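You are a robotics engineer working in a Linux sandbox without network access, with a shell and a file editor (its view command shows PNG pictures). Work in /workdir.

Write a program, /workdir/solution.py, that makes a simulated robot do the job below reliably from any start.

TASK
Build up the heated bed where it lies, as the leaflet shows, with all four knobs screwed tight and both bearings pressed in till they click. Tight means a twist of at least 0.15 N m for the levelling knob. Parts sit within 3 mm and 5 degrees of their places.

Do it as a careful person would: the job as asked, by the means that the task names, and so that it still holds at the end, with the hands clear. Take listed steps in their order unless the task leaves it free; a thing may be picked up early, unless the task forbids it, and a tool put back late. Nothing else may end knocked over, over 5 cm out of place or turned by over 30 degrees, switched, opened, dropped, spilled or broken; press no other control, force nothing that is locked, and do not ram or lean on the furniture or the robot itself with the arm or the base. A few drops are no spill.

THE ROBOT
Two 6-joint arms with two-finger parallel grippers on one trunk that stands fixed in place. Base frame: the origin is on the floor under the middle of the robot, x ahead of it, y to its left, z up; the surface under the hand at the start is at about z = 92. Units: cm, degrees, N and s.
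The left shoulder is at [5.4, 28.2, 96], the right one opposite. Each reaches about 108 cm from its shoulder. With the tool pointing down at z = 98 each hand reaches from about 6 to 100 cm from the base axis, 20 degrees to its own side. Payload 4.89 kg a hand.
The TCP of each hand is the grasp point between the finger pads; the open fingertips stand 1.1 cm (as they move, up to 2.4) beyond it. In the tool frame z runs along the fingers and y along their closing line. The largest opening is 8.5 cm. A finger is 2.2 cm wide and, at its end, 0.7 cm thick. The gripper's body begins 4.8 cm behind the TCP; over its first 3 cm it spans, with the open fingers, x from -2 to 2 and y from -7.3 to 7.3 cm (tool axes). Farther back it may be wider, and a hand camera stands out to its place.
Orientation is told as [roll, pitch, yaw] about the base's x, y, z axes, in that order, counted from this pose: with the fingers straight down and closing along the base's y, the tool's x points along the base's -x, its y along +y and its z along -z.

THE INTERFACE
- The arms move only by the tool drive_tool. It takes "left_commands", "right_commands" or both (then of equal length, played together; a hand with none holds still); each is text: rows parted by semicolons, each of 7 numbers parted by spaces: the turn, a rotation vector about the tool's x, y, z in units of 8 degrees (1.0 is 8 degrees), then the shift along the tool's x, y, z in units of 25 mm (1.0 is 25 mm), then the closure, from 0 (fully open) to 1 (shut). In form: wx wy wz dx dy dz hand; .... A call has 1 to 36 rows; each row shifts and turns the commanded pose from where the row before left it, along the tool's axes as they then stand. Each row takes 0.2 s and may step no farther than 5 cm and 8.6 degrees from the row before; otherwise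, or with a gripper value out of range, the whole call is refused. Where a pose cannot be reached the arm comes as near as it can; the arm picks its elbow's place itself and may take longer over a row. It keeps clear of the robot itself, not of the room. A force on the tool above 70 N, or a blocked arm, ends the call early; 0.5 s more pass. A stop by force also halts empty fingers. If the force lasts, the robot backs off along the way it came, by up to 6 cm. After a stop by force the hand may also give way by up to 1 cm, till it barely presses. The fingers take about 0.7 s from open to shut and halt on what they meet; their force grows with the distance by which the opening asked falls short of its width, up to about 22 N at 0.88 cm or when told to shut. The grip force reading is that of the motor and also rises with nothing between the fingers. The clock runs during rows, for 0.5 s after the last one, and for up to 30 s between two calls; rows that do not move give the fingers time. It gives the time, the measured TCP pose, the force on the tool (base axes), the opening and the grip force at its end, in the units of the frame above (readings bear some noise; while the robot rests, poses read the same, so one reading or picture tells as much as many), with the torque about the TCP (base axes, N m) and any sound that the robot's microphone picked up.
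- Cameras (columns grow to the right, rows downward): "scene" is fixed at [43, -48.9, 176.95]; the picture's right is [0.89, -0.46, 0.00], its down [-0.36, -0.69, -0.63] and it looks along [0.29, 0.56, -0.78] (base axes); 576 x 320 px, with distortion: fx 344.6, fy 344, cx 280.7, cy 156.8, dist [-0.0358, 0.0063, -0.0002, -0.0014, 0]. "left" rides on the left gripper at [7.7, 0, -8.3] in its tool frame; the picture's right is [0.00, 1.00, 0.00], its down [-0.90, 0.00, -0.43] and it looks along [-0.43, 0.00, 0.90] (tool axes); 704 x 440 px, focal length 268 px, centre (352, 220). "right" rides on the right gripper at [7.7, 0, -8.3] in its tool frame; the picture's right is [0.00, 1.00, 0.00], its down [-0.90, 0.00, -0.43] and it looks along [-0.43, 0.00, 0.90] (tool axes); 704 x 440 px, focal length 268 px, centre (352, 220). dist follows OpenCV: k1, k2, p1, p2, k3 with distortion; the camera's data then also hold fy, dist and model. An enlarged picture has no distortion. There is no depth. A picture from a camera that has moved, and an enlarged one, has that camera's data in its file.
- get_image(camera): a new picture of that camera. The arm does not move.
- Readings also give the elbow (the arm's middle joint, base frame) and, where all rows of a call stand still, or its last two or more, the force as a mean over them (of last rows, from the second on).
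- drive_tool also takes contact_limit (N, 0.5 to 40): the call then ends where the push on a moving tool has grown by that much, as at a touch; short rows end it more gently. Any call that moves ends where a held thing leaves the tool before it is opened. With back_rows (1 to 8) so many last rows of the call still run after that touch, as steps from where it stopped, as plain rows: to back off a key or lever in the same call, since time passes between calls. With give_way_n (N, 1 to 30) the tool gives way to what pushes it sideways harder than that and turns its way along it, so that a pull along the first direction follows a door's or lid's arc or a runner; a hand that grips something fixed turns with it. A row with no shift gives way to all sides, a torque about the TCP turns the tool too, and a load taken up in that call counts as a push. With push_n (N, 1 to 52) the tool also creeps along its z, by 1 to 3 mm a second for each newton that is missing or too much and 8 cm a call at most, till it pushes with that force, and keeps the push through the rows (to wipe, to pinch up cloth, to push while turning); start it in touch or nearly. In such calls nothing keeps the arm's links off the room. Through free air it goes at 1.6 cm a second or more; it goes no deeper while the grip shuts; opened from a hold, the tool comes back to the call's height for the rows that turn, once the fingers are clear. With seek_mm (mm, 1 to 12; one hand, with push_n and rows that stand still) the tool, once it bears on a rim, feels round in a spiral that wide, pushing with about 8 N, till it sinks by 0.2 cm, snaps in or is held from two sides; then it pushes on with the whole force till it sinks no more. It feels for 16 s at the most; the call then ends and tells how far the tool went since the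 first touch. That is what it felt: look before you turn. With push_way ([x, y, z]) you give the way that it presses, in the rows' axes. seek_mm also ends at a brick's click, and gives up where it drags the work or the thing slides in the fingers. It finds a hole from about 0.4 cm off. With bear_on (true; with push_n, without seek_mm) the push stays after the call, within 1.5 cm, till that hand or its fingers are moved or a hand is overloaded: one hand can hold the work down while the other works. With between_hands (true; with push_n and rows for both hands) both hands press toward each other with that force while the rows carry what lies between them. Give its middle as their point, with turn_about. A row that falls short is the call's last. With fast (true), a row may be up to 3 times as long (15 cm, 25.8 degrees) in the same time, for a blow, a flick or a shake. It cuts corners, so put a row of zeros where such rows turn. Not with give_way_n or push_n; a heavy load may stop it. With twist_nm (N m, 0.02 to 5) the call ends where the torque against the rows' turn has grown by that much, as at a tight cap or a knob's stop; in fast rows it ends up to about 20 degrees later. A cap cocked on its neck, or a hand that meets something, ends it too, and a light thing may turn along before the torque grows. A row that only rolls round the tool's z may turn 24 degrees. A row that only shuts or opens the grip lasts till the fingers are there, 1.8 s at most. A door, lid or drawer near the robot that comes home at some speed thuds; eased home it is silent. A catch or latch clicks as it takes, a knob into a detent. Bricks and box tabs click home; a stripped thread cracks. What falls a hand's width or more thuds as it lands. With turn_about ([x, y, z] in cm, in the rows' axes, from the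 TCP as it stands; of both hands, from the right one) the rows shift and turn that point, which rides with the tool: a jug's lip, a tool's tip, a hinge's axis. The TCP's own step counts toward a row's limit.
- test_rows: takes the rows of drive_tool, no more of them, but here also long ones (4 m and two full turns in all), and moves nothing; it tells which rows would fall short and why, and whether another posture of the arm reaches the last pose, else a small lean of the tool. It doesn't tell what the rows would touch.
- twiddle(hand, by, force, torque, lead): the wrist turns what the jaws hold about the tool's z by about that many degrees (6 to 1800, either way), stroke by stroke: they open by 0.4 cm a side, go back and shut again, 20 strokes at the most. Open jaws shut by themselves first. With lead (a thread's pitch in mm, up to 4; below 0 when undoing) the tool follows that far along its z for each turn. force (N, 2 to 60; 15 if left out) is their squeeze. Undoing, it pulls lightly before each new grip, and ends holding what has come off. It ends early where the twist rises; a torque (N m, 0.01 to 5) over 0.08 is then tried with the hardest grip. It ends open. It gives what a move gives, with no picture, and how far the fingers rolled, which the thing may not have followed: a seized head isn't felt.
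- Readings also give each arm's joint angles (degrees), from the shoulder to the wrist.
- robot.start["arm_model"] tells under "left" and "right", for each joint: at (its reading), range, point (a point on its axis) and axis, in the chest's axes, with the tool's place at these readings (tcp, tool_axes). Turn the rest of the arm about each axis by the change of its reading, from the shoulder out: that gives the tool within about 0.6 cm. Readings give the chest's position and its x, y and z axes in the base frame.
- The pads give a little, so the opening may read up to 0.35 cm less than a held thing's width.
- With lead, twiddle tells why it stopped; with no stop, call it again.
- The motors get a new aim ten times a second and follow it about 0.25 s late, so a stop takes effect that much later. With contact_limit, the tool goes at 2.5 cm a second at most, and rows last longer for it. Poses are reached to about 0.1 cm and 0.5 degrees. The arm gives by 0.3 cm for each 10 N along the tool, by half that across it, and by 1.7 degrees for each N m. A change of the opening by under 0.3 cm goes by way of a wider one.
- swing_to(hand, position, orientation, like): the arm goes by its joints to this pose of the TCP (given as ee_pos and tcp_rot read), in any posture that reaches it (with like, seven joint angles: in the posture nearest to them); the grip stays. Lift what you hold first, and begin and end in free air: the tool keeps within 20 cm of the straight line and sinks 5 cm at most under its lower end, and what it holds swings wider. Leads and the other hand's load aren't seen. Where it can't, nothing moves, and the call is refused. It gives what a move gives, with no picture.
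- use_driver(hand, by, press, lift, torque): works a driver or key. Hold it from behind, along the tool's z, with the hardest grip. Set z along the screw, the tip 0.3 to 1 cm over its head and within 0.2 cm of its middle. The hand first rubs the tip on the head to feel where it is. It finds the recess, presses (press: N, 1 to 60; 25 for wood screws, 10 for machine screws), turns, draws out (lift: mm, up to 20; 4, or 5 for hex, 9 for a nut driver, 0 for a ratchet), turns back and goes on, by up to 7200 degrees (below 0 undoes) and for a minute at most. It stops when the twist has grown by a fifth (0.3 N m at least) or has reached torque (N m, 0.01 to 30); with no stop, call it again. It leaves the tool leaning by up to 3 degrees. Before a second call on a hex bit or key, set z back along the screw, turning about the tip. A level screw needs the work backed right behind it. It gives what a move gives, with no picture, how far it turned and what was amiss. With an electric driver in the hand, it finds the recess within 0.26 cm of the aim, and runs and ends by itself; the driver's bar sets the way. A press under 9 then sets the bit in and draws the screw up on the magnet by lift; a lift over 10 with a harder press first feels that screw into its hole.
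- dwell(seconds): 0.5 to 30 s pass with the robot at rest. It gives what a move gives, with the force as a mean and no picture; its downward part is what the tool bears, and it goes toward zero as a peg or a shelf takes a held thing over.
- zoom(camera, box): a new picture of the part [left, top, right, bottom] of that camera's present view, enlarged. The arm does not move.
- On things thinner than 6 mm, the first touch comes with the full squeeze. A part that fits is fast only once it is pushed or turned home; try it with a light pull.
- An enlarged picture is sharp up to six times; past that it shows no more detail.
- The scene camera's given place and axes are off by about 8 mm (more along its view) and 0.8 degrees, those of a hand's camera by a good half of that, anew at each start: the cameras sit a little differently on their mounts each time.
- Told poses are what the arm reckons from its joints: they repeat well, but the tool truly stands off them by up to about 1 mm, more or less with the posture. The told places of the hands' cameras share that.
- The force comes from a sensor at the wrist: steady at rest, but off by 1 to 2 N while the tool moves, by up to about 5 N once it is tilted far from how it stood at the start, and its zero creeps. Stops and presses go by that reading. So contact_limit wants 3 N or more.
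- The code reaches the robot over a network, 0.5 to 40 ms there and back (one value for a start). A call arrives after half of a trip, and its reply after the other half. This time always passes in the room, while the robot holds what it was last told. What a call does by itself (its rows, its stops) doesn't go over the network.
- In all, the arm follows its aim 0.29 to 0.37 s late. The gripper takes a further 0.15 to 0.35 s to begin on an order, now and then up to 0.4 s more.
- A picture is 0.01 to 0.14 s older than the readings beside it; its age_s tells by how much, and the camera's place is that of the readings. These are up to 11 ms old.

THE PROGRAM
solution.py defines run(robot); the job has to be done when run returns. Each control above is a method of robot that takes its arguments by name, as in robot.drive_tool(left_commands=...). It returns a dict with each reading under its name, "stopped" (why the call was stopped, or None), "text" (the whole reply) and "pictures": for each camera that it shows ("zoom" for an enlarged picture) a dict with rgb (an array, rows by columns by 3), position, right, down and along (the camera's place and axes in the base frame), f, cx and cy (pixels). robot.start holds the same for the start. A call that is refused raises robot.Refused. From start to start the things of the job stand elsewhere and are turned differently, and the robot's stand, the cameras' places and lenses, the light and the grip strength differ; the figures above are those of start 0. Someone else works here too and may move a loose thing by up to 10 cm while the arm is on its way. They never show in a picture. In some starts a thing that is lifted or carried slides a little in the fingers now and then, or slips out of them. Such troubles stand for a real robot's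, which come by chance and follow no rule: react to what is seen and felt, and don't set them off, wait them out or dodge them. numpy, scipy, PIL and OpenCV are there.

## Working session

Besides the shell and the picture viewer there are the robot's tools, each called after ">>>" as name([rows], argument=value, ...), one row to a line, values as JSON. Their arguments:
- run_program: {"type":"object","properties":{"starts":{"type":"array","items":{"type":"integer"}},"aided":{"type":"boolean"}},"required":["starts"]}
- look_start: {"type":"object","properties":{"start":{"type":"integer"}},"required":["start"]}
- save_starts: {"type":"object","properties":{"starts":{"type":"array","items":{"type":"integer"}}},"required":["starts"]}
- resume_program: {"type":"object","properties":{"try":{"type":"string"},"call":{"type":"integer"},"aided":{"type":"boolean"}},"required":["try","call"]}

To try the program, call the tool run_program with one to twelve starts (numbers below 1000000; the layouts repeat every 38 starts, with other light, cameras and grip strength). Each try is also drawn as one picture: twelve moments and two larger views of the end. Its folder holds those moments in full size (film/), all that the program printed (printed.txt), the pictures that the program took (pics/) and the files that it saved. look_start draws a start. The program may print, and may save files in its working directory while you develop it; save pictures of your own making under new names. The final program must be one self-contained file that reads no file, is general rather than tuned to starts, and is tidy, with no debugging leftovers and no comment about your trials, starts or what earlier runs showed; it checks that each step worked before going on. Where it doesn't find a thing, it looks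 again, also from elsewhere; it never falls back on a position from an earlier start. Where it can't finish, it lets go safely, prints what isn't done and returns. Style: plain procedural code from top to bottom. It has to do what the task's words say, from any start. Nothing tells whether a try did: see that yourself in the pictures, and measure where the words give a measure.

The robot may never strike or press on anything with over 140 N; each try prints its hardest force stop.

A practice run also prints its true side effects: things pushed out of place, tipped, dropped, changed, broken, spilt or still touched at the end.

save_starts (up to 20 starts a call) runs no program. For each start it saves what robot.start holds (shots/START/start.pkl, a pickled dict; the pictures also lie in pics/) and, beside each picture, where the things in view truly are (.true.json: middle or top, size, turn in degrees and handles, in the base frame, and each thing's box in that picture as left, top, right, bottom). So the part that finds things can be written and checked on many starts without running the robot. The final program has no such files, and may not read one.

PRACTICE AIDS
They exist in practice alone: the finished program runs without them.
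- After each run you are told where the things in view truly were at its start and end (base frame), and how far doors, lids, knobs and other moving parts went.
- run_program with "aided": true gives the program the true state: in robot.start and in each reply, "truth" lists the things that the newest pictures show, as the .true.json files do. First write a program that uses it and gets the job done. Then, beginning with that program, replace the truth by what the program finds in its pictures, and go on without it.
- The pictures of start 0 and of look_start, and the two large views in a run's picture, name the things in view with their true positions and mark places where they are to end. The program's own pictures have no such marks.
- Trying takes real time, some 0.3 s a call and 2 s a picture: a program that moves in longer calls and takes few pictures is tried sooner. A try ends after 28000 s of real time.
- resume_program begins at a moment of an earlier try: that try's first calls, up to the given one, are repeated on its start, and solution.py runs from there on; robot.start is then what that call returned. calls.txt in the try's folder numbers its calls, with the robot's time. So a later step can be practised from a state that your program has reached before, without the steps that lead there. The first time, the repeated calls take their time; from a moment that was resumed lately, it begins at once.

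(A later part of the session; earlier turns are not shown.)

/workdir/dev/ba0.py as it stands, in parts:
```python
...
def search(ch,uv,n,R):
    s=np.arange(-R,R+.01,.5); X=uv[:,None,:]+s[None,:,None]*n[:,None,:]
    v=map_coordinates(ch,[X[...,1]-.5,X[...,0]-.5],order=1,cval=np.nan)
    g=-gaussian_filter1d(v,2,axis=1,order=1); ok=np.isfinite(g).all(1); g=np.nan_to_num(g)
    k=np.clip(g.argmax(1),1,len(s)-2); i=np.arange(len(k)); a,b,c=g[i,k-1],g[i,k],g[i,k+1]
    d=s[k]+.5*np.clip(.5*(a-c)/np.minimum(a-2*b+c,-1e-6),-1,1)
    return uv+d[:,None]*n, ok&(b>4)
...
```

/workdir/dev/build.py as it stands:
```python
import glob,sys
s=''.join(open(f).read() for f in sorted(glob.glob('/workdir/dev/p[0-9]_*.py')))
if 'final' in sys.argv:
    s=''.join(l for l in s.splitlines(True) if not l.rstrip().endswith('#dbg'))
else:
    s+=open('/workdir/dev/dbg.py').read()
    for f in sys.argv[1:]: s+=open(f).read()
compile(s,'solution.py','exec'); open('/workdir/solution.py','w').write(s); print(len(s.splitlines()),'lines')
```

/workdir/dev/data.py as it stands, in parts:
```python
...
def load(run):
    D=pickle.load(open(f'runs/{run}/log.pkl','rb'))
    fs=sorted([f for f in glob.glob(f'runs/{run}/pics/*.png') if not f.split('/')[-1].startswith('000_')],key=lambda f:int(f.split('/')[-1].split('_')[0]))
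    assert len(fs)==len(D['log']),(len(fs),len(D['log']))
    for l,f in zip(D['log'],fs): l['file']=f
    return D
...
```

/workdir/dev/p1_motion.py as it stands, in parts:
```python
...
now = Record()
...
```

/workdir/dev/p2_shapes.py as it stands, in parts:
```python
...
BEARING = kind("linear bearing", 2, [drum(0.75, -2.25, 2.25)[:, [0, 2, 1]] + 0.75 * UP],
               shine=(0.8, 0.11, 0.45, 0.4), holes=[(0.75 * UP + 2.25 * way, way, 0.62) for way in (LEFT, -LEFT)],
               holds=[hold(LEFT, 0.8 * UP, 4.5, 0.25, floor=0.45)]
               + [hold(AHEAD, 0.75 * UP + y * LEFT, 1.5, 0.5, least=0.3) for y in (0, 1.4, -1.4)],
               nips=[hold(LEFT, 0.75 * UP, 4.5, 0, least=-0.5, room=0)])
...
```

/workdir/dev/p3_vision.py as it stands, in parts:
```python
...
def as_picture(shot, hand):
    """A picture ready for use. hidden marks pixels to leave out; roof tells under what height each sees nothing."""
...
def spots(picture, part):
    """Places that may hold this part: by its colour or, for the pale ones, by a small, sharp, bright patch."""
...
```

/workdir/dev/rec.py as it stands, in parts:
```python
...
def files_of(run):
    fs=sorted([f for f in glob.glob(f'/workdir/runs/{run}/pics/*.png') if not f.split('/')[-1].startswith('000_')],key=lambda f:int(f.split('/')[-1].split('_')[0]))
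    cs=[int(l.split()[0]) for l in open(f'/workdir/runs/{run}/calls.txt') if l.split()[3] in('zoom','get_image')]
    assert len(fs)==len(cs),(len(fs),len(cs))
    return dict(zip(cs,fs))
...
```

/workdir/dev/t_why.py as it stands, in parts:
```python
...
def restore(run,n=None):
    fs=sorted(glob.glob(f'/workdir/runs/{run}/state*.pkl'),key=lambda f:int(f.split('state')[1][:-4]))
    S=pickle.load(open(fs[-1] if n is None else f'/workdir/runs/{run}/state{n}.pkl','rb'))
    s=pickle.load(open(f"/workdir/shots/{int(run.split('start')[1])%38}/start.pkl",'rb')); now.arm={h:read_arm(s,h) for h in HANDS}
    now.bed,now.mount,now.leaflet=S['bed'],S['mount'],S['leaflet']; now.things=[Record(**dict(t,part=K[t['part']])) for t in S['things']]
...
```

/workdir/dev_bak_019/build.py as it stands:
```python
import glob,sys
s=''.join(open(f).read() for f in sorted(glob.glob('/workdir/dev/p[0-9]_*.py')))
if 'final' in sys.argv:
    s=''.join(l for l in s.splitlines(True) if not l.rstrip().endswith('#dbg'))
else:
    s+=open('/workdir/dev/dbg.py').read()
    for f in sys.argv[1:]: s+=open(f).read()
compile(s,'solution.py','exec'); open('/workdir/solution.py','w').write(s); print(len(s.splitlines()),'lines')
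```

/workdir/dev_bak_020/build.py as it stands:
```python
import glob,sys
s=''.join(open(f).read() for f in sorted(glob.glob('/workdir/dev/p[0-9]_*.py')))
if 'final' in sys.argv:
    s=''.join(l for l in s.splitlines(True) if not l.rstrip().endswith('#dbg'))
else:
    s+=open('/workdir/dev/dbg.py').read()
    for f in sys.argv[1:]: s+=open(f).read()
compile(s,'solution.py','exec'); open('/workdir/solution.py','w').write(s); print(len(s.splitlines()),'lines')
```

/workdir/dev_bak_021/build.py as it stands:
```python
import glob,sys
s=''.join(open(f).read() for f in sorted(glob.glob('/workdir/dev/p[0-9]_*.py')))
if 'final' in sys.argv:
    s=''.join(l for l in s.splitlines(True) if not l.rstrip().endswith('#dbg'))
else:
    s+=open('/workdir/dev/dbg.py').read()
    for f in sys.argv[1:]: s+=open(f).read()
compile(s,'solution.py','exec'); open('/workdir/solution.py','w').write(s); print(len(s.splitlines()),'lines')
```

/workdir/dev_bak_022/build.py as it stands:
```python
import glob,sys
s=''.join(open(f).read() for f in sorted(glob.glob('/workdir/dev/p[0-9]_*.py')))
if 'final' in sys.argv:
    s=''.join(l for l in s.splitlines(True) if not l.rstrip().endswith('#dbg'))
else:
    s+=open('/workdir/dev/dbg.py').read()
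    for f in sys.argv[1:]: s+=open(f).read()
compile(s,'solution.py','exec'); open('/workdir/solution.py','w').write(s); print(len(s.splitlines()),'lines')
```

View /workdir/tmp_a.png

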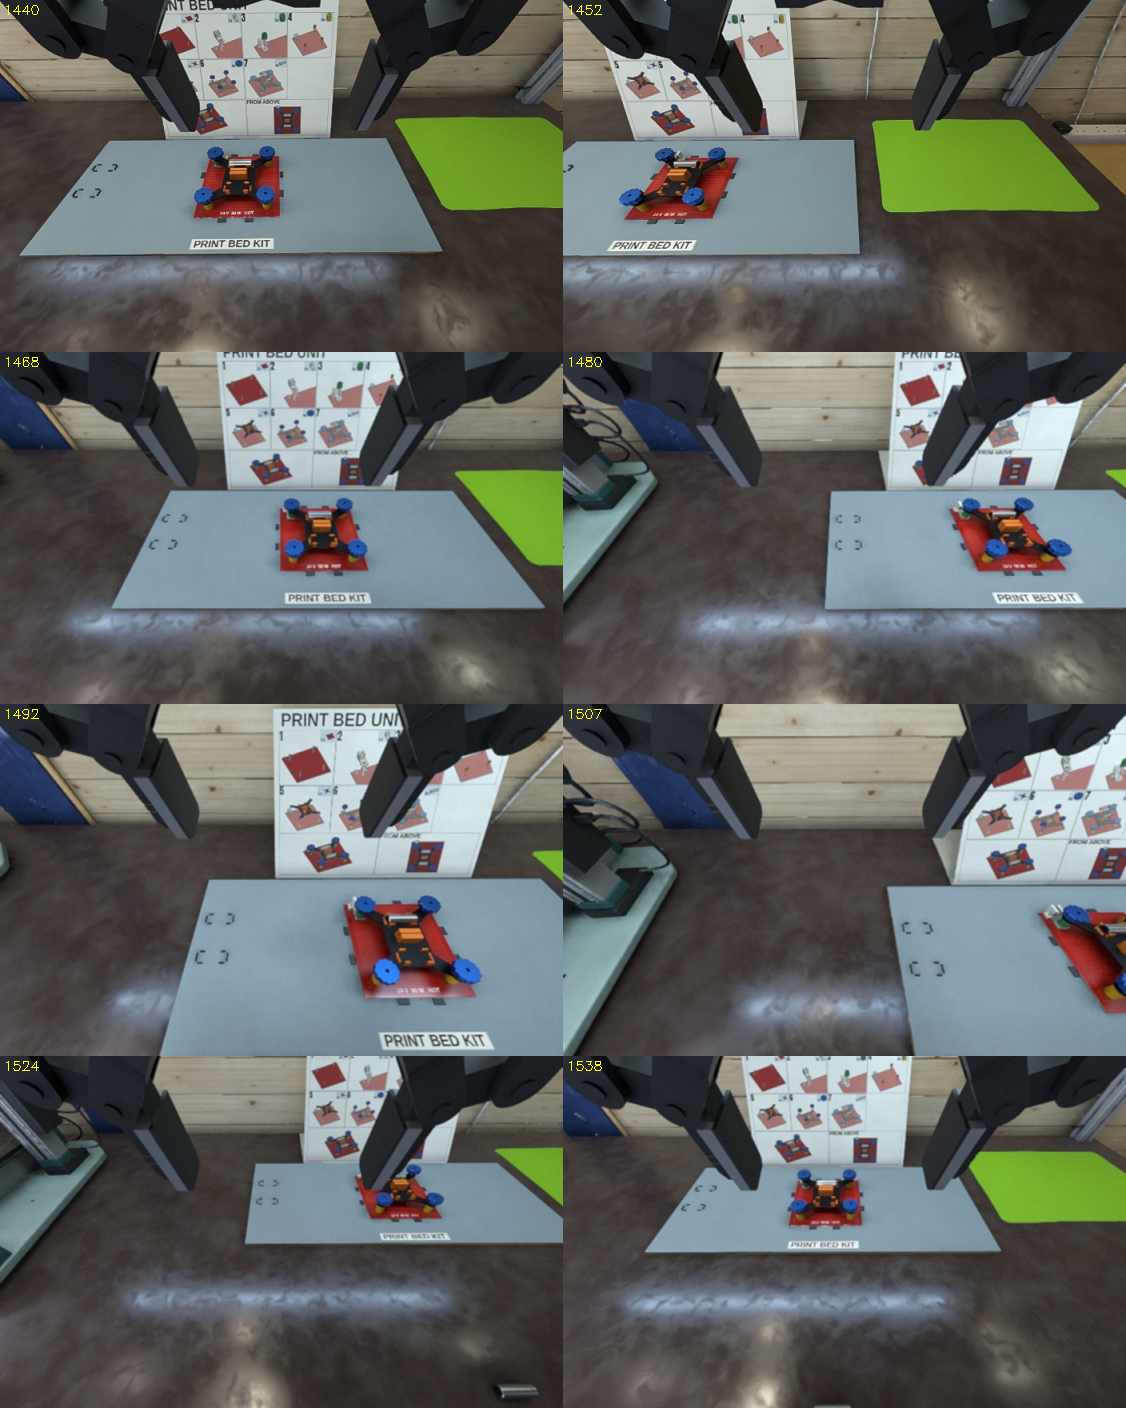

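```bash
cd /workdir; cat dev/t_why.py | head -30; cat dev/env.py; ls runs/022_start251/*.pkl; ls runs/022_start251/pics | sed -n 1,8p; ls runs/022_start251/pics | grep "json" | tail -3
```

```text
exec(open('/workdir/dev/rec.py').read())
from collections import Counter
def restore(run,n=None):
    fs=sorted(glob.glob(f'/workdir/runs/{run}/state*.pkl'),key=lambda f:int(f.split('state')[1][:-4]))
    S=pickle.load(open(fs[-1] if n is None else f'/workdir/runs/{run}/state{n}.pkl','rb'))
    s=pickle.load(open(f"/workdir/shots/{int(run.split('start')[1])%38}/start.pkl",'rb')); now.arm={h:read_arm(s,h) for h in HANDS}
    now.bed,now.mount,now.leaflet=S['bed'],S['mount'],S['leaflet']; now.things=[Record(**dict(t,part=K[t['part']])) for t in S['things']]
def why(th,cands):
    heights=height_map(without=th); floor=placed(th.pose,th.part.points)[:,2].min()+th.part.floor; cnt=Counter()
    for cost,grip,width in cands:
        pick=compose(th.pose,grip)
        if placed(pick,gripper(width))[:,2].min()<floor: r='floor'
        else:
            r=[]
            for h in HANDS:
                a=posture(h,pick); sp=min(a.spare,posture(h,shifted(pick,2*UP)).spare)
                r.append('reach' if sp<.5 else 'roll' if abs(a.roll)>166 else 'wrist' if over(heights,a.wrist[None])<9 else 'room' if any(over(heights,placed(pick,gripper(w)))<.15 for w in (width,width+WIDE_OPEN)) else 'ok')
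            r=(width,)+tuple(r)
        cnt[r]+=1
    print(cnt)
if __name__=='__main__':
  for run,part in (('013_start1',BRACKET),('013_start30',SHORT_SPACER)):
    restore(run)
    for t in now.things: print('  ',t.part.name,middle_of(t),round(t.score,2),t.pose[1][:,0],t.pose[1][:,2])
    th=max([t for t in now.things if t.part is part],key=lambda t:t.score)
    why(th,grips(th,range(-60,36,5),np.arange(-0.9,1,0.3)))
import sys,glob,time
sys.path.insert(0,'/workdir/dev')
from data import *
for f in sorted(glob.glob('/workdir/dev/p[0-9]_*.py')):
    exec(compile(open(f).read(),f,'exec'))
np.set_printoptions(precision=3,suppress=True,linewidth=170)
def pic_of(l):
    s=dict(l['pic']); 
    if 'rgb' not in s: s['rgb']=rgb(l)
    p=as_picture(s,l['hand']); p.raw=s['rgb']; return p
def reset(): now.mount={h:(np.zeros(3),np.eye(3)) for h in HANDS}
def draw(p,part,pose,im=None,col=(255,0,255)):
    im=(p.raw if im is None else im).copy()
    for a in outline(p,part,pose,4)[1]: cv2.circle(im,(int(a[0]*16),int(a[1]*16)),12,col,-1,cv2.LINE_AA,4)
    return im
RUNS=(3,4,5,9,12,15,23,30)
runs/022_start251/log.pkl
runs/022_start251/state150.pkl
runs/022_start251/state1615.pkl
runs/022_start251/state174.pkl
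runs/022_start251/state192.pkl
runs/022_start251/state231.pkl
runs/022_start251/state252.pkl
runs/022_start251/state273.pkl
runs/022_start251/state311.pkl
runs/022_start251/state333.pkl
runs/022_start251/state356.pkl
runs/022_start251/state405.pkl
runs/022_start251/state95.pkl
000_left.json
000_left.png
000_right.json
000_right.png
000_scene.json
000_scene.png
003_left.json
003_left.png
996_zoom.json
998_left.json
999_zoom.json
```

```bash
cd /workdir; cat > /tmp/q3.py <<'E'
src=open('/workdir/dev/t_why.py').read().split("if __name__")[0]; exec(src)
import json
run='022_start251'; restore(run); now.things=[t for t in now.things if t.fitted]
F=files_of(run)
for c in (1524,1538):
    f=F[c]; J=json.load(open(f[:-4]+'.json')); hand=f.split('_')[-1][:-4]
    J['rgb']=np.ascontiguousarray(cv2.imread(f)[...,::-1])
    if 'f' not in J: print(J.keys())
    p=as_picture(J,hand)
    for da in (None, now.bed[0]+(-9,-2,0)):
        now.dropped_at=da
        print(c,[s[:2].round().tolist() for s in spots(p,BEARING)])
E
python /tmp/q3.py
```

```text
1524 [[31.0, 4.0], [70.0, -3.0], [62.0, 5.0], [31.0, 0.0], [68.0, 13.0], [67.0, 39.0], [74.0, 39.0], [64.0, -3.0], [68.0, 6.0], [30.0, 36.0]]
1524 [[70.0, -3.0], [62.0, 5.0], [64.0, -3.0], [68.0, 6.0], [68.0, 13.0], [31.0, 4.0], [56.0, 1.0], [55.0, 12.0], [55.0, 7.0], [61.0, 9.0]]
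1538 [[62.0, 5.0], [78.0, 1.0], [78.0, -29.0], [70.0, 13.0], [77.0, -2.0], [66.0, 38.0], [82.0, -21.0], [61.0, 9.0], [73.0, 38.0], [77.0, 32.0]]
1538 [[62.0, 5.0], [61.0, 9.0], [70.0, 13.0], [78.0, 1.0], [68.0, -3.0], [77.0, -2.0], [55.0, 6.0], [56.0, -1.0], [61.0, 1.0], [55.0, 11.0]]
```

```bash
cd /workdir; python dev/build.py final; awk 'length>120{print FILENAME": "FNR": "length}' solution.py; python -m pyflakes solution.py 2>/dev/null; cat > /tmp/unused.py <<'E'
import ast,re,collections
s=open('/workdir/solution.py').read(); t=ast.parse(s)
names=collections.Counter(n.id for n in ast.walk(t) if isinstance(n,ast.Name) and isinstance(n.ctx,ast.Load))
for n in t.body:
    if isinstance(n,(ast.FunctionDef,ast.ClassDef)) and not names[n.name]: print('unused def',n.name)
    if isinstance(n,ast.Assign):
        for m in ast.walk(n):
            if isinstance(m,ast.Name) and isinstance(m.ctx,ast.Store) and not names[m.id]: print('unused',m.id)
for f in ast.walk(t):
    if isinstance(f,ast.FunctionDef):
        ld={n.id for n in ast.walk(f) if isinstance(n,ast.Name) and isinstance(n.ctx,ast.Load)}
        st={n.id for n in ast.walk(f) if isinstance(n,ast.Name) and isinstance(n.ctx,ast.Store)}|{a.arg for a in f.args.args}
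        if st-ld-{'_'}: print(f.name,st-ld-{'_'})
print([l for l in s.splitlines() if re.search(r'note\(|record\(|dbg|truth|open\(',l)])
E
python /tmp/unused.py; cp solution.py final_v2.py
```

```text
1711 lines
[]
```

>>> run_program(starts=[316,317,318,319,320,321,322,323,324,325,326,327])

```text
start 316: the program ran to its end; ended at 1185 s after 698 calls; force stops 0; side effects: none; picture: runs/023_start316/film.png
truly, at the start (base frame, cm): cable bracket middle [87.0, 55.5, 92.8], turned -127.0 degrees; short spacer middle [99.8, -18.2, 92.7], turned 112.0 degrees; long spacer middle [70.8, -23.2, 92.9], turned 111.0 degrees; long spacer middle [62.8, -2.0, 92.9], turned 112.0 degrees; long spacer middle [88.4, 1.7, 93.8], turned 88.0 degrees; carriage plate middle [86.1, 34.9, 93.9], turned -3.0 degrees; levelling knob middle [86.3, -16.8, 93.6], turned 172.0 degrees; levelling knob middle [75.9, -4.9, 93.6], turned 159.0 degrees; levelling knob middle [63.6, -8.0, 92.9], turned -79.0 degrees; levelling knob middle [78.5, -21.7, 92.7], turned -86.0 degrees; linear bearing middle [77.2, 46.0, 93.6], turned -90.0 degrees; linear bearing middle [84.2, 46.0, 93.6], turned -90.0 degrees; heated bed middle [79.3, 15.0, 94.5], turned -90.0 degrees; bed kit board middle [79.3, 15.0, 92.6], turned -90.0 degrees
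truly, at the end (base frame, cm): cable bracket middle [86.1, 20.3, 94.0], turned -91.0 degrees; short spacer middle [84.9, 20.4, 94.3], turned 120.0 degrees; long spacer middle [84.6, 9.3, 94.1], turned 146.0 degrees; long spacer middle [73.9, 20.5, 94.1], turned 118.0 degrees; long spacer middle [73.6, 9.6, 94.1], turned 89.0 degrees; carriage plate middle [79.3, 15.0, 96.0], turned -91.0 degrees; levelling knob middle [73.7, 9.6, 96.0], turned 149.0 degrees; levelling knob middle [73.9, 20.6, 96.0], turned 148.0 degrees; levelling knob middle [84.9, 20.3, 96.0], turned -93.0 degrees; levelling knob middle [84.7, 9.3, 96.0], turned -160.0 degrees; linear bearing middle [82.4, 14.9, 96.1], turned -92.0 degrees; linear bearing middle [76.2, 15.1, 96.1], turned -91.0 degrees
The bed is built up: four knobs tight, both bearings clicked in.

start 317: the program ran to its end; ended at 1117 s after 661 calls; force stops 0; side effects: none; picture: runs/023_start317/film.png
truly, at the start (base frame, cm): cable bracket middle [86.2, 33.2, 93.7], turned -28.0 degrees; short spacer middle [96.8, -25.1, 92.7], turned -43.0 degrees; long spacer middle [63.3, -1.7, 93.8], turned 99.0 degrees; long spacer middle [90.2, -34.1, 92.8], turned 85.0 degrees; long spacer middle [67.9, -37.8, 92.9], turned -118.0 degrees; carriage plate middle [77.3, 19.0, 93.9], turned -86.0 degrees; levelling knob middle [60.7, -11.5, 93.6], turned 24.0 degrees; levelling knob middle [75.1, -44.1, 92.9], turned 91.0 degrees; levelling knob middle [65.1, -24.3, 93.6], turned 60.0 degrees; levelling knob middle [86.1, -6.7, 93.6], turned 6.0 degrees; linear bearing middle [72.2, 31.0, 93.6], turned -90.0 degrees; linear bearing middle [79.2, 31.0, 93.6], turned -90.0 degrees; heated bed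 middle [74.3, 0.0, 94.5], turned -90.0 degrees; bed kit board middle [74.3, 0.0, 92.6], turned -90.0 degrees
truly, at the end (base frame, cm): cable bracket middle [81.1, 5.3, 94.0], turned -91.0 degrees; short spacer middle [79.9, 5.4, 94.3], turned -104.0 degrees; long spacer middle [79.6, -5.6, 94.1], turned 91.0 degrees; long spacer middle [68.9, 5.7, 94.1], turned 16.0 degrees; long spacer middle [68.6, -5.3, 94.1], turned -62.0 degrees; carriage plate middle [74.3, 0.0, 96.0], turned -91.0 degrees; levelling knob middle [79.7, -5.6, 96.0], turned -2.0 degrees; levelling knob middle [79.9, 5.4, 96.0], turned 117.0 degrees; levelling knob middle [68.9, 5.6, 96.0], turned 65.0 degrees; levelling knob middle [68.7, -5.4, 96.0], turned -30.0 degrees; linear bearing middle [77.4, -0.1, 96.1], turned -91.0 degrees; linear bearing middle [71.2, 0.1, 96.1], turned -91.0 degrees
The bed is built up: four knobs tight, both bearings clicked in.

start 318: the program ran to its end; ended at 1187 s after 689 calls; force stops 0; side effects: none; picture: runs/023_start318/film.png
truly, at the start (base frame, cm): cable bracket middle [88.1, 52.9, 92.8], turned 127.0 degrees; short spacer middle [62.3, -23.6, 93.6], turned 49.0 degrees; long spacer middle [61.0, -7.0, 93.8], turned -80.0 degrees; long spacer middle [66.2, -27.2, 92.9], turned -3.0 degrees; long spacer middle [63.6, 15.5, 93.8], turned 156.0 degrees; carriage plate middle [59.0, 33.1, 93.9], turned 15.0 degrees; levelling knob middle [68.6, -6.9, 93.6], turned 24.0 degrees; levelling knob middle [75.3, -27.7, 92.7], turned -168.0 degrees; levelling knob middle [76.1, -22.1, 93.6], turned -149.0 degrees; levelling knob middle [82.0, -10.2, 93.6], turned 104.0 degrees; linear bearing middle [72.2, 41.0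, 93.6], turned -90.0 degrees; linear bearing middle [79.2, 41.0, 93.6], turned -90.0 degrees; heated bed middle [74.3, 10.0, 94.5], turned -90.0 degrees; bed kit board middle [74.3, 10.0, 92.6], turned -90.0 degrees
truly, at the end (base frame, cm): cable bracket middle [81.1, 15.3, 94.0], turned -91.0 degrees; short spacer middle [79.9, 15.4, 94.3], turned 97.0 degrees; long spacer middle [68.9, 15.6, 94.1], turned -65.0 degrees; long spacer middle [68.7, 4.6, 94.1], turned -46.0 degrees; long spacer middle [79.6, 4.4, 94.1], turned 146.0 degrees; carriage plate middle [74.3, 10.0, 96.0], turned 89.0 degrees; levelling knob middle [79.9, 15.4, 96.0], turned -24.0 degrees; levelling knob middle [79.7, 4.4, 96.0], turned -102.0 degrees; levelling knob middle [68.9, 15.6, 96.0], turned -135.0 degrees; levelling knob middle [68.7, 4.6, 96.0], turned 87.0 degrees; linear bearing middle [77.4, 10.0, 96.1], turned -91.0 degrees; linear bearing middle [71.2, 10.1, 96.1], turned -91.0 degrees
The bed is built up: four knobs tight, both bearings clicked in.

start 319: the program ran to its end; ended at 1367 s after 799 calls; force stops 0; side effects: none; picture: runs/023_start319/film.png
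truly, at the start (base frame, cm): cable bracket middle [96.4, 37.8, 92.8], turned -133.0 degrees; short spacer middle [87.1, 3.9, 93.6], turned -93.0 degrees; long spacer middle [60.4, -31.8, 92.8], turned 176.0 degrees; long spacer middle [60.9, 13.7, 93.8], turned 148.0 degrees; long spacer middle [62.6, -12.7, 93.8], turned -115.0 degrees; carriage plate middle [79.4, 23.7, 93.9], turned 169.0 degrees; levelling knob middle [73.5, -30.5, 93.4], turned -145.0 degrees; levelling knob middle [59.0, 9.2, 93.2], turned 158.0 degrees; levelling knob middle [68.8, -7.2, 93.6], turned 179.0 degrees; levelling knob middle [58.4, -12.1, 92.9], turned -85.0 degrees; linear bearing middle [72.2, 36.0, 93.6], turned -90.0 degrees; linear bearing middle [79.2, 36.0, 93.6], turned -90.0 degrees; heated bed middle [74.3, 5.0, 94.5], turned -90.0 degrees; bed kit board middle [74.3, 5.0, 92.6], turned -90.0 degrees
truly, at the end (base frame, cm): cable bracket middle [81.1, 10.3, 94.0], turned -93.0 degrees; short spacer middle [79.9, 10.3, 94.3], turned -76.0 degrees; long spacer middle [68.9, 10.6, 94.1], turned 135.0 degrees; long spacer middle [68.6, -0.3, 94.1], turned -105.0 degrees; carriage plate middle [74.3, 4.9, 96.0], turned 89.0 degrees; levelling knob middle [68.9, 10.6, 96.0], turned -29.0 degrees; levelling knob middle [79.9, 10.4, 96.0], turned 86.0 degrees; levelling knob middle [68.7, -0.4, 96.0], turned 144.0 degrees; levelling knob middle [79.6, -0.6, 96.0], turned -88.0 degrees; linear bearing middle [77.4, 4.9, 96.1], turned -91.0 degrees; linear bearing middle [71.2, 5.0, 96.1], turned -91.0 degrees
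The bed is built up: four knobs tight, both bearings clicked in.

start 320: the program ran to its end; ended at 1096 s after 652 calls; force stops 0; side effects: none; picture: runs/023_start320/film.png
truly, at the start (base frame, cm): cable bracket middle [61.3, 24.7, 92.8], turned 132.0 degrees; short spacer middle [73.3, -20.5, 93.6], turned 19.0 degrees; long spacer middle [77.7, -34.8, 93.8], turned -107.0 degrees; long spacer middle [60.4, 16.4, 92.9], turned 133.0 degrees; long spacer middle [63.5, -37.6, 92.9], turned 114.0 degrees; carriage plate middle [75.7, 19.8, 93.9], turned -80.0 degrees; levelling knob middle [70.2, -31.1, 93.6], turned 154.0 degrees; levelling knob middle [67.4, -12.0, 93.6], turned 39.0 degrees; levelling knob middle [82.1, -17.2, 93.6], turned 93.0 degrees; levelling knob middle [102.9, -27.5, 92.7], turned -90.0 degrees; linear bearing middle [77.2, 31.0, 93.6], turned -90.0 degrees; linear bearing middle [84.2, 31.0, 93.6], turned -90.0 degrees; heated bed middle [79.3, 0.0, 94.5], turned -90.0 degrees; bed kit board middle [79.3, 0.0, 92.6], turned -90.0 degrees
truly, at the end (base frame, cm): cable bracket middle [86.1, 5.3, 94.0], turned -91.0 degrees; short spacer middle [84.9, 5.3, 94.3], turned 59.0 degrees; long spacer middle [73.8, 5.5, 94.1], turned -79.0 degrees; long spacer middle [73.5, -5.5, 94.1], turned 108.0 degrees; long spacer middle [84.6, -5.8, 94.1], turned 138.0 degrees; carriage plate middle [79.3, -0.1, 96.0], turned -91.0 degrees; levelling knob middle [84.6, -5.7, 96.0], turned 143.0 degrees; levelling knob middle [73.6, -5.5, 96.0], turned -10.0 degrees; levelling knob middle [73.9, 5.5, 96.0], turned 85.0 degrees; levelling knob middle [84.9, 5.3, 96.0], turned -131.0 degrees; linear bearing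 middle [76.2, 0.0, 96.1], turned -91.0 degrees; linear bearing middle [82.4, -0.2, 96.1], turned -91.0 degrees
The bed is built up: four knobs tight, both bearings clicked in.

start 321: the program ran to its end; ended at 1221 s after 697 calls; force stops 0; side effects: none; picture: runs/023_start321/film.png
truly, at the start (base frame, cm): cable bracket middle [58.2, 4.4, 92.8], turned -3.0 degrees; short spacer middle [55.0, -18.5, 92.7], turned 36.0 degrees; long spacer middle [97.8, -25.2, 92.9], turned -114.0 degrees; long spacer middle [67.2, -30.1, 93.8], turned 178.0 degrees; long spacer middle [82.1, -12.6, 93.8], turned -51.0 degrees; carriage plate middle [77.3, 19.0, 93.9], turned -86.0 degrees; levelling knob middle [62.4, -21.4, 93.6], turned -81.0 degrees; levelling knob middle [76.7, -34.1, 93.6], turned 41.0 degrees; levelling knob middle [59.2, -5.9, 93.3], turned -7.0 degrees; levelling knob middle [83.9, -31.0, 93.6], turned -25.0 degrees; linear bearing middle [72.2, 31.0, 93.6], turned -90.0 degrees; linear bearing middle [79.2, 31.0, 93.6], turned -90.0 degrees; heated bed middle [74.3, 0.0, 94.5], turned -90.0 degrees
truly, at the end (base frame, cm): cable bracket middle [81.1, 5.4, 94.0], turned -91.0 degrees; short spacer middle [79.9, 5.4, 94.3], turned 74.0 degrees; long spacer middle [68.6, -5.4, 94.1], turned -161.0 degrees; long spacer middle [68.9, 5.6, 94.1], turned -146.0 degrees; long spacer middle [79.6, -5.6, 94.1], turned -49.0 degrees; carriage plate middle [74.3, 0.0, 96.0], turned -92.0 degrees; levelling knob middle [79.7, -5.6, 96.0], turned -100.0 degrees; levelling knob middle [79.9, 5.4, 96.0], turned 50.0 degrees; levelling knob middle [68.7, -5.4, 96.0], turned -29.0 degrees; levelling knob middle [68.9,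 5.6, 96.0], turned -5.0 degrees; linear bearing middle [77.4, 0.0, 96.1], turned -91.0 degrees; linear bearing middle [71.2, 0.1, 96.1], turned -92.0 degrees
Setback: the cable bracket has moved.
The bed is built up: four knobs tight, both bearings clicked in.

start 322: the program ran to its end; ended at 1138 s after 675 calls; force stops 0; side effects: none; picture: runs/023_start322/film.png
truly, at the start (base frame, cm): cable bracket middle [47.8, 17.0, 92.8], turned -33.0 degrees; short spacer middle [77.8, -29.8, 93.6], turned -76.0 degrees; long spacer middle [74.5, -11.2, 93.8], turned 173.0 degrees; long spacer middle [55.5, -6.7, 93.8], turned 85.0 degrees; long spacer middle [80.4, 5.0, 93.8], turned 31.0 degrees; carriage plate middle [72.3, 19.0, 93.9], turned -86.0 degrees; levelling knob middle [58.5, 12.7, 93.6], turned 110.0 degrees; levelling knob middle [53.9, -2.1, 93.1], turned -156.0 degrees; levelling knob middle [73.5, -22.3, 93.6], turned -169.0 degrees; levelling knob middle [72.4, -29.7, 93.6], turned 74.0 degrees; linear bearing middle [67.2, 31.0, 93.6], turned -90.0 degrees; linear bearing middle [74.2, 31.0, 93.6], turned -90.0 degrees
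truly, at the end (base frame, cm): cable bracket middle [76.2, 5.4, 94.0], turned -92.0 degrees; short spacer middle [75.0, 5.4, 94.3], turned -78.0 degrees; long spacer middle [63.9, 5.6, 94.1], turned -178.0 degrees; long spacer middle [74.6, -5.6, 94.1], turned 92.0 degrees; long spacer middle [63.6, -5.4, 94.1], turned 20.0 degrees; carriage plate middle [69.3, 0.0, 96.0], turned -91.0 degrees; levelling knob middle [74.7, -5.6, 96.0], turned 76.0 degrees; levelling knob middle [63.7, -5.3, 96.0], turned 173.0 degrees; levelling knob middle [64.0, 5.6, 96.0], turned -160.0 degrees; levelling knob middle [75.0, 5.4, 96.0], turned 70.0 degrees; linear bearing middle [72.4, -0.1, 96.1], turned -91.0 degrees; linear bearing middle [66.2, 0.1, 96.1], turned -91.0 degrees
Setback: the short spacer has moved.
The bed is built up: four knobs tight, both bearings clicked in.

start 323: the program ran to its end; ended at 1106 s after 645 calls; force stops 0; side effects: none; picture: runs/023_start323/film.png
truly, at the start (base frame, cm): cable bracket middle [65.6, 17.9, 93.7], turned -52.0 degrees; short spacer middle [60.3, -22.1, 93.6], turned -171.0 degrees; long spacer middle [84.0, -19.3, 93.8], turned -14.0 degrees; long spacer middle [85.5, -13.2, 93.8], turned -136.0 degrees; long spacer middle [61.4, 2.9, 93.8], turned 30.0 degrees; carriage plate middle [77.3, 14.0, 93.9], turned -86.0 degrees; levelling knob middle [55.9, -2.3, 92.7], turned -49.0 degrees; levelling knob middle [94.8, -31.0, 92.7], turned -21.0 degrees; levelling knob middle [84.5, -28.9, 93.6], turned 102.0 degrees; levelling knob middle [87.8, -38.9, 93.6], turned -17.0 degrees; linear bearing middle [72.2, 26.0, 93.6], turned -90.0 degrees; linear bearing middle [79.2, 26.0, 93.6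], turned -90.0 degrees; heated bed middle [74.3, -5.0, 94.5], turned -90.0 degrees; bed kit board middle [74.3, -5.0, 92.6], turned -90.0 degrees
truly, at the end (base frame, cm): cable bracket middle [81.0, 0.3, 94.0], turned -91.0 degrees; short spacer middle [79.9, 0.3, 94.3], turned -152.0 degrees; long spacer middle [68.9, 0.6, 94.1], turned 14.0 degrees; long spacer middle [68.6, -10.4, 94.1], turned -136.0 degrees; long spacer middle [79.6, -10.7, 94.1], turned 20.0 degrees; carriage plate middle [74.3, -5.0, 96.0], turned -91.0 degrees; levelling knob middle [68.9, 0.6, 96.0], turned -67.0 degrees; levelling knob middle [79.9, 0.3, 96.0], turned -114.0 degrees; levelling knob middle [68.7, -10.4, 96.0], turned 84.0 degrees; levelling knob middle [79.7, -10.6, 96.0], turned -16.0 degrees; linear bearing middle [71.2, -4.9, 96.1], turned -91.0 degrees; linear bearing middle [77.4, -5.1, 96.1], turned -92.0 degrees
The bed is built up: four knobs tight, both bearings clicked in.

start 324: the program ran to its end; ended at 1146 s after 699 calls; force stops 0; side effects: none; picture: runs/023_start324/film.png
truly, at the start (base frame, cm): cable bracket middle [62.1, 14.6, 93.7], turned 57.0 degrees; short spacer middle [76.1, -5.5, 93.6], turned 20.0 degrees; long spacer middle [87.3, -17.3, 93.8], turned -110.0 degrees; long spacer middle [94.9, -25.2, 92.9], turned -177.0 degrees; long spacer middle [61.4, -9.8, 93.8], turned 101.0 degrees; carriage plate middle [77.3, 24.0, 93.9], turned -86.0 degrees; levelling knob middle [60.1, 0.1, 93.6], turned 40.0 degrees; levelling knob middle [77.2, -15.8, 93.6], turned 6.0 degrees; levelling knob middle [59.1, 6.3, 93.3], turned -73.0 degrees; levelling knob middle [56.6, -7.4, 92.7], turned 156.0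 degrees; linear bearing middle [72.2, 36.0, 93.6], turned -90.0 degrees; linear bearing middle [79.2, 36.0, 93.6], turned -90.0 degrees; heated bed middle [74.3, 5.0, 94.5], turned -90.0 degrees; bed kit board middle [74.3, 5.0, 92.6], turned -90.0 degrees
truly, at the end (base frame, cm): cable bracket middle [81.1, 10.3, 94.0], turned -92.0 degrees; short spacer middle [79.9, 10.3, 94.3], turned 40.0 degrees; long spacer middle [68.6, -0.4, 94.1], turned -87.0 degrees; long spacer middle [79.7, -0.7, 94.1], turned -161.0 degrees; long spacer middle [69.0, 10.6, 94.1], turned 116.0 degrees; carriage plate middle [74.3, 5.0, 96.0], turned -92.0 degrees; levelling knob middle [68.9, 10.6, 96.0], turned 22.0 degrees; levelling knob middle [79.7, -0.7, 96.0], turned -19.0 degrees; levelling knob middle [68.7, -0.4, 96.0], turned -147.0 degrees; levelling knob middle [79.9, 10.3, 96.0], turned 152.0 degrees; linear bearing middle [77.4, 4.9, 96.1], turned -92.0 degrees; linear bearing middle [71.2, 5.1, 96.1], turned -92.0 degrees
Setback: the cable bracket has moved.
The bed is built up: four knobs tight, both bearings clicked in.

start 325: the program ran to its end; ended at 1194 s after 685 calls; force stops 0; side effects: none; picture: runs/023_start325/film.png
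truly, at the start (base frame, cm): cable bracket middle [97.9, 37.8, 92.8], turned 73.0 degrees; short spacer middle [60.6, 4.9, 92.7], turned 157.0 degrees; long spacer middle [66.9, -32.7, 93.8], turned -58.0 degrees; long spacer middle [66.0, 11.2, 93.8], turned 175.0 degrees; long spacer middle [79.8, -17.3, 93.8], turned -170.0 degrees; carriage plate middle [82.3, 19.0, 93.9], turned -86.0 degrees; levelling knob middle [61.2, -8.1, 92.7], turned 90.0 degrees; levelling knob middle [63.8, -16.9, 92.9], turned 140.0 degrees; levelling knob middle [67.4, 0.6, 93.6], turned 66.0 degrees; levelling knob middle [92.2, -37.3, 92.7], turned 178.0 degrees; linear bearing middle [77.2, 31.0, 93.6], turned -90.0 degrees; linear bearing middle [84.2, 31.0, 93.6], turned -90.0 degrees
truly, at the end (base frame, cm): cable bracket middle [86.0, 5.4, 94.0], turned -91.0 degrees; short spacer middle [84.9, 5.4, 94.3], turned -179.0 degrees; long spacer middle [84.6, -5.6, 94.1], turned -33.0 degrees; long spacer middle [74.0, 5.7, 94.1], turned 168.0 degrees; long spacer middle [73.7, -5.3, 94.1], turned -174.0 degrees; carriage plate middle [79.3, 0.0, 96.0], turned -92.0 degrees; levelling knob middle [73.9, 5.6, 96.0], turned 72.0 degrees; levelling knob middle [84.6, -5.6, 96.0], turned 150.0 degrees; levelling knob middle [73.6, -5.4, 96.0], turned 7.0 degrees; levelling knob middle [84.9, 5.4, 96.0], turned -85.0 degrees; linear bearing middle [76.2, 0.1, 96.1], turned -91.0 degrees; linear bearing middle [82.4, -0.1, 96.1], turned -92.0 degrees
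The bed is built up: four knobs tight, both bearings clicked in.

start 326: the program ran to its end; ended at 1456 s after 973 calls; force stops 0; side effects: none; picture: runs/023_start326/film.png
truly, at the start (base frame, cm): cable bracket middle [78.1, 25.2, 93.7], turned -154.0 degrees; short spacer middle [73.3, -24.0, 93.6], turned -65.0 degrees; long spacer middle [90.2, -34.3, 93.8], turned 155.0 degrees; long spacer middle [67.8, -3.9, 92.8], turned -93.0 degrees; long spacer middle [80.3, -32.1, 93.8], turned 97.0 degrees; carriage plate middle [87.3, 14.0, 93.9], turned -86.0 degrees; levelling knob middle [69.1, -38.9, 93.2], turned 50.0 degrees; levelling knob middle [97.1, -30.7, 93.6], turned 159.0 degrees; levelling knob middle [89.8, -17.9, 93.6], turned 31.0 degrees; levelling knob middle [84.4, -36.5, 93.6], turned 176.0 degrees; linear bearing middle [82.2, 26.0, 93.6], turned -90.0 degrees; linear bearing middle [89.2, 26.0, 93.6], turned -90.0 degrees
truly, at the end (base frame, cm): cable bracket middle [91.2, 0.5, 94.0], turned -91.0 degrees; short spacer middle [90.0, 0.5, 94.3], turned -29.0 degrees; long spacer middle [89.9, -10.5, 94.1], turned 180.0 degrees; long spacer middle [78.8, -10.3, 94.1], turned -89.0 degrees; long spacer middle [79.1, 0.6, 94.1], turned 110.0 degrees; carriage plate middle [84.5, -5.0, 96.0], turned -91.0 degrees; levelling knob middle [90.1, 0.5, 96.0], turned 85.0 degrees; levelling knob middle [78.9, -10.3, 96.0], turned 139.0 degrees; levelling knob middle [79.1, 0.7, 96.0], turned 17.0 degrees; levelling knob middle [89.9, -10.5, 96.0], turned 176.0 degrees; linear bearing middle [81.4, -4.9, 96.1], turned -91.0 degrees; linear bearing middle [87.6, -5.0, 96.1], turned -91.0 degrees
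The bed is built up: four knobs tight, both bearings clicked in.

start 327: the program ran to its end; ended at 1186 s after 698 calls; force stops 0; side effects: none; picture: runs/023_start327/film.png
truly, at the start (base frame, cm): cable bracket middle [53.5, 21.3, 93.4], turned 63.0 degrees; short spacer middle [81.4, -8.7, 93.6], turned 7.0 degrees; long spacer middle [86.1, -23.2, 92.9], turned -41.0 degrees; long spacer middle [75.9, -28.7, 93.8], turned -90.0 degrees; long spacer middle [53.4, -28.2, 92.8], turned 99.0 degrees; carriage plate middle [69.6, 24.3, 93.9], turned -74.0 degrees; levelling knob middle [57.6, 16.3, 93.6], turned -172.0 degrees; levelling knob middle [53.8, -8.2, 92.9], turned 162.0 degrees; levelling knob middle [74.1, -17.3, 93.6], turned -100.0 degrees; levelling knob middle [80.3, -25.3, 93.6], turned -141.0 degrees; linear bearing middle [67.2, 36.0, 93.6], turned -90.0 degrees; linear bearing middle [74.2, 36.0, 93.6], turned -90.0 degrees; heated bed middle [69.3, 5.0, 94.5], turned -90.0 degrees; bed kit board middle [69.3, 5.0, 92.6], turned -90.0 degrees
truly, at the end (base frame, cm): cable bracket middle [76.1, 10.3, 94.0], turned -92.0 degrees; short spacer middle [74.9, 10.3, 94.3], turned -32.0 degrees; long spacer middle [63.9, 10.7, 94.1], turned -8.0 degrees; long spacer middle [63.6, -0.4, 94.1], turned -51.0 degrees; long spacer middle [74.7, -0.7, 94.1], turned 143.0 degrees; carriage plate middle [69.3, 5.0, 96.0], turned -92.0 degrees; levelling knob middle [74.7, -0.6, 96.0], turned 138.0 degrees; levelling knob middle [63.9, 10.6, 96.0], turned 172.0 degrees; levelling knob middle [63.7, -0.4, 96.0], turned -140.0 degrees; levelling knob middle [74.9, 10.4, 96.0], turned -115.0 degrees; linear bearing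 middle [72.4, 4.9, 96.1], turned -91.0 degrees; linear bearing middle [66.2, 5.1, 96.1], turned -91.0 degrees
The bed is built up: four knobs tight, both bearings clicked in.
```

View /workdir/runs/023_start319/film.png

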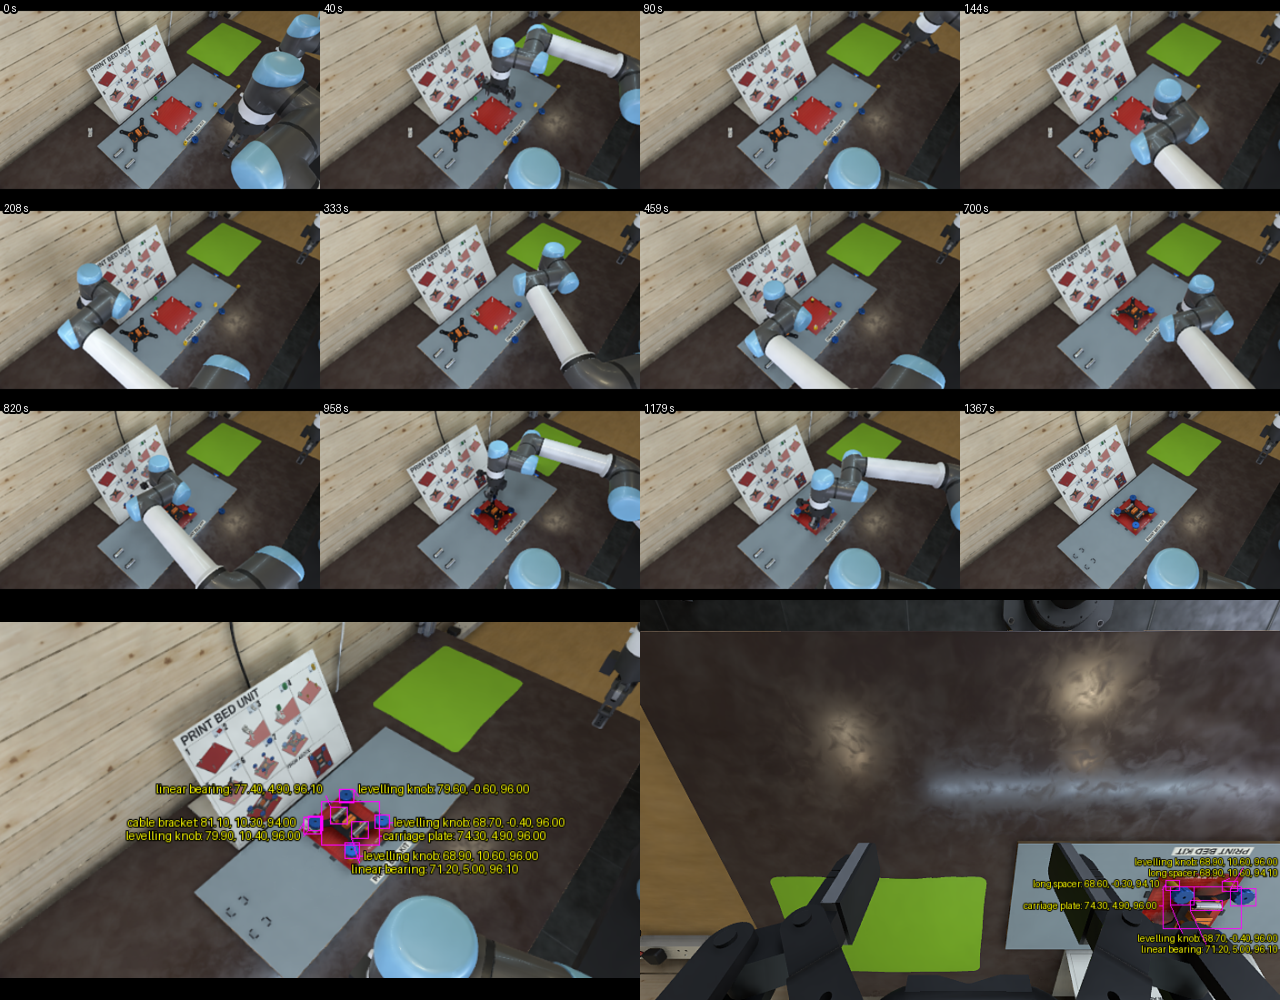

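```bash
cd /workdir; for s in 316 317 318 319 320 321 322 323 324 325 326 327; do echo $s $(awk '{print $4}' runs/023_start$s/calls.txt | sort | uniq -c | tr '\n' ' '); done; python - <<'E'
import re
for s in (326,):
    L=[l.split() for l in open(f'/workdir/runs/023_start{s}/calls.txt')]
    out=[];last=None;n=0
    for l in L:
        k=l[3][0]
        out.append(k)
    t=''.join(out); print(re.sub(r'(.)\1{3,}',lambda m:f'{m.group(1)}{len(m.group(0))} ',t))
E
```

```text
316 547 drive_tool 6 get_image 145 zoom
317 536 drive_tool 5 get_image 120 zoom
318 551 drive_tool 5 get_image 133 zoom
319 626 drive_tool 7 get_image 166 zoom
320 535 drive_tool 4 get_image 113 zoom
321 563 drive_tool 5 get_image 129 zoom
322 544 drive_tool 5 get_image 126 zoom
323 525 drive_tool 4 get_image 116 zoom
324 565 drive_tool 6 get_image 128 zoom
325 543 drive_tool 5 get_image 137 zoom
326 848 drive_tool 4 get_image 121 zoom
327 570 drive_tool 4 get_image 124 zoom
ddgzdgzdzdzdzdzddgzdzdzdzdzdgz14 ddzdzdzdzdzdzdzdzdzd8 zzd5 zddzdzddzd8 zzd6 zdzdzdzd11 zdzddzd8 zzd6 zdzdzdzd7 zzd4 zdzdzdzd6 zzd4 zddzdzdzd8 zzd6 zddzdzdzd8 zzd5 zddzd76 zzddzdzdzd8 zzd5 zdzd76 zzdzdzdzd7 zzd7 zdzd194 zzdzdzdzd11 zdzddzd8 zzd5 zddzd247 zzddzdzdzd8 zzd6 zdzdzdzd8 zzd6 zd
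```

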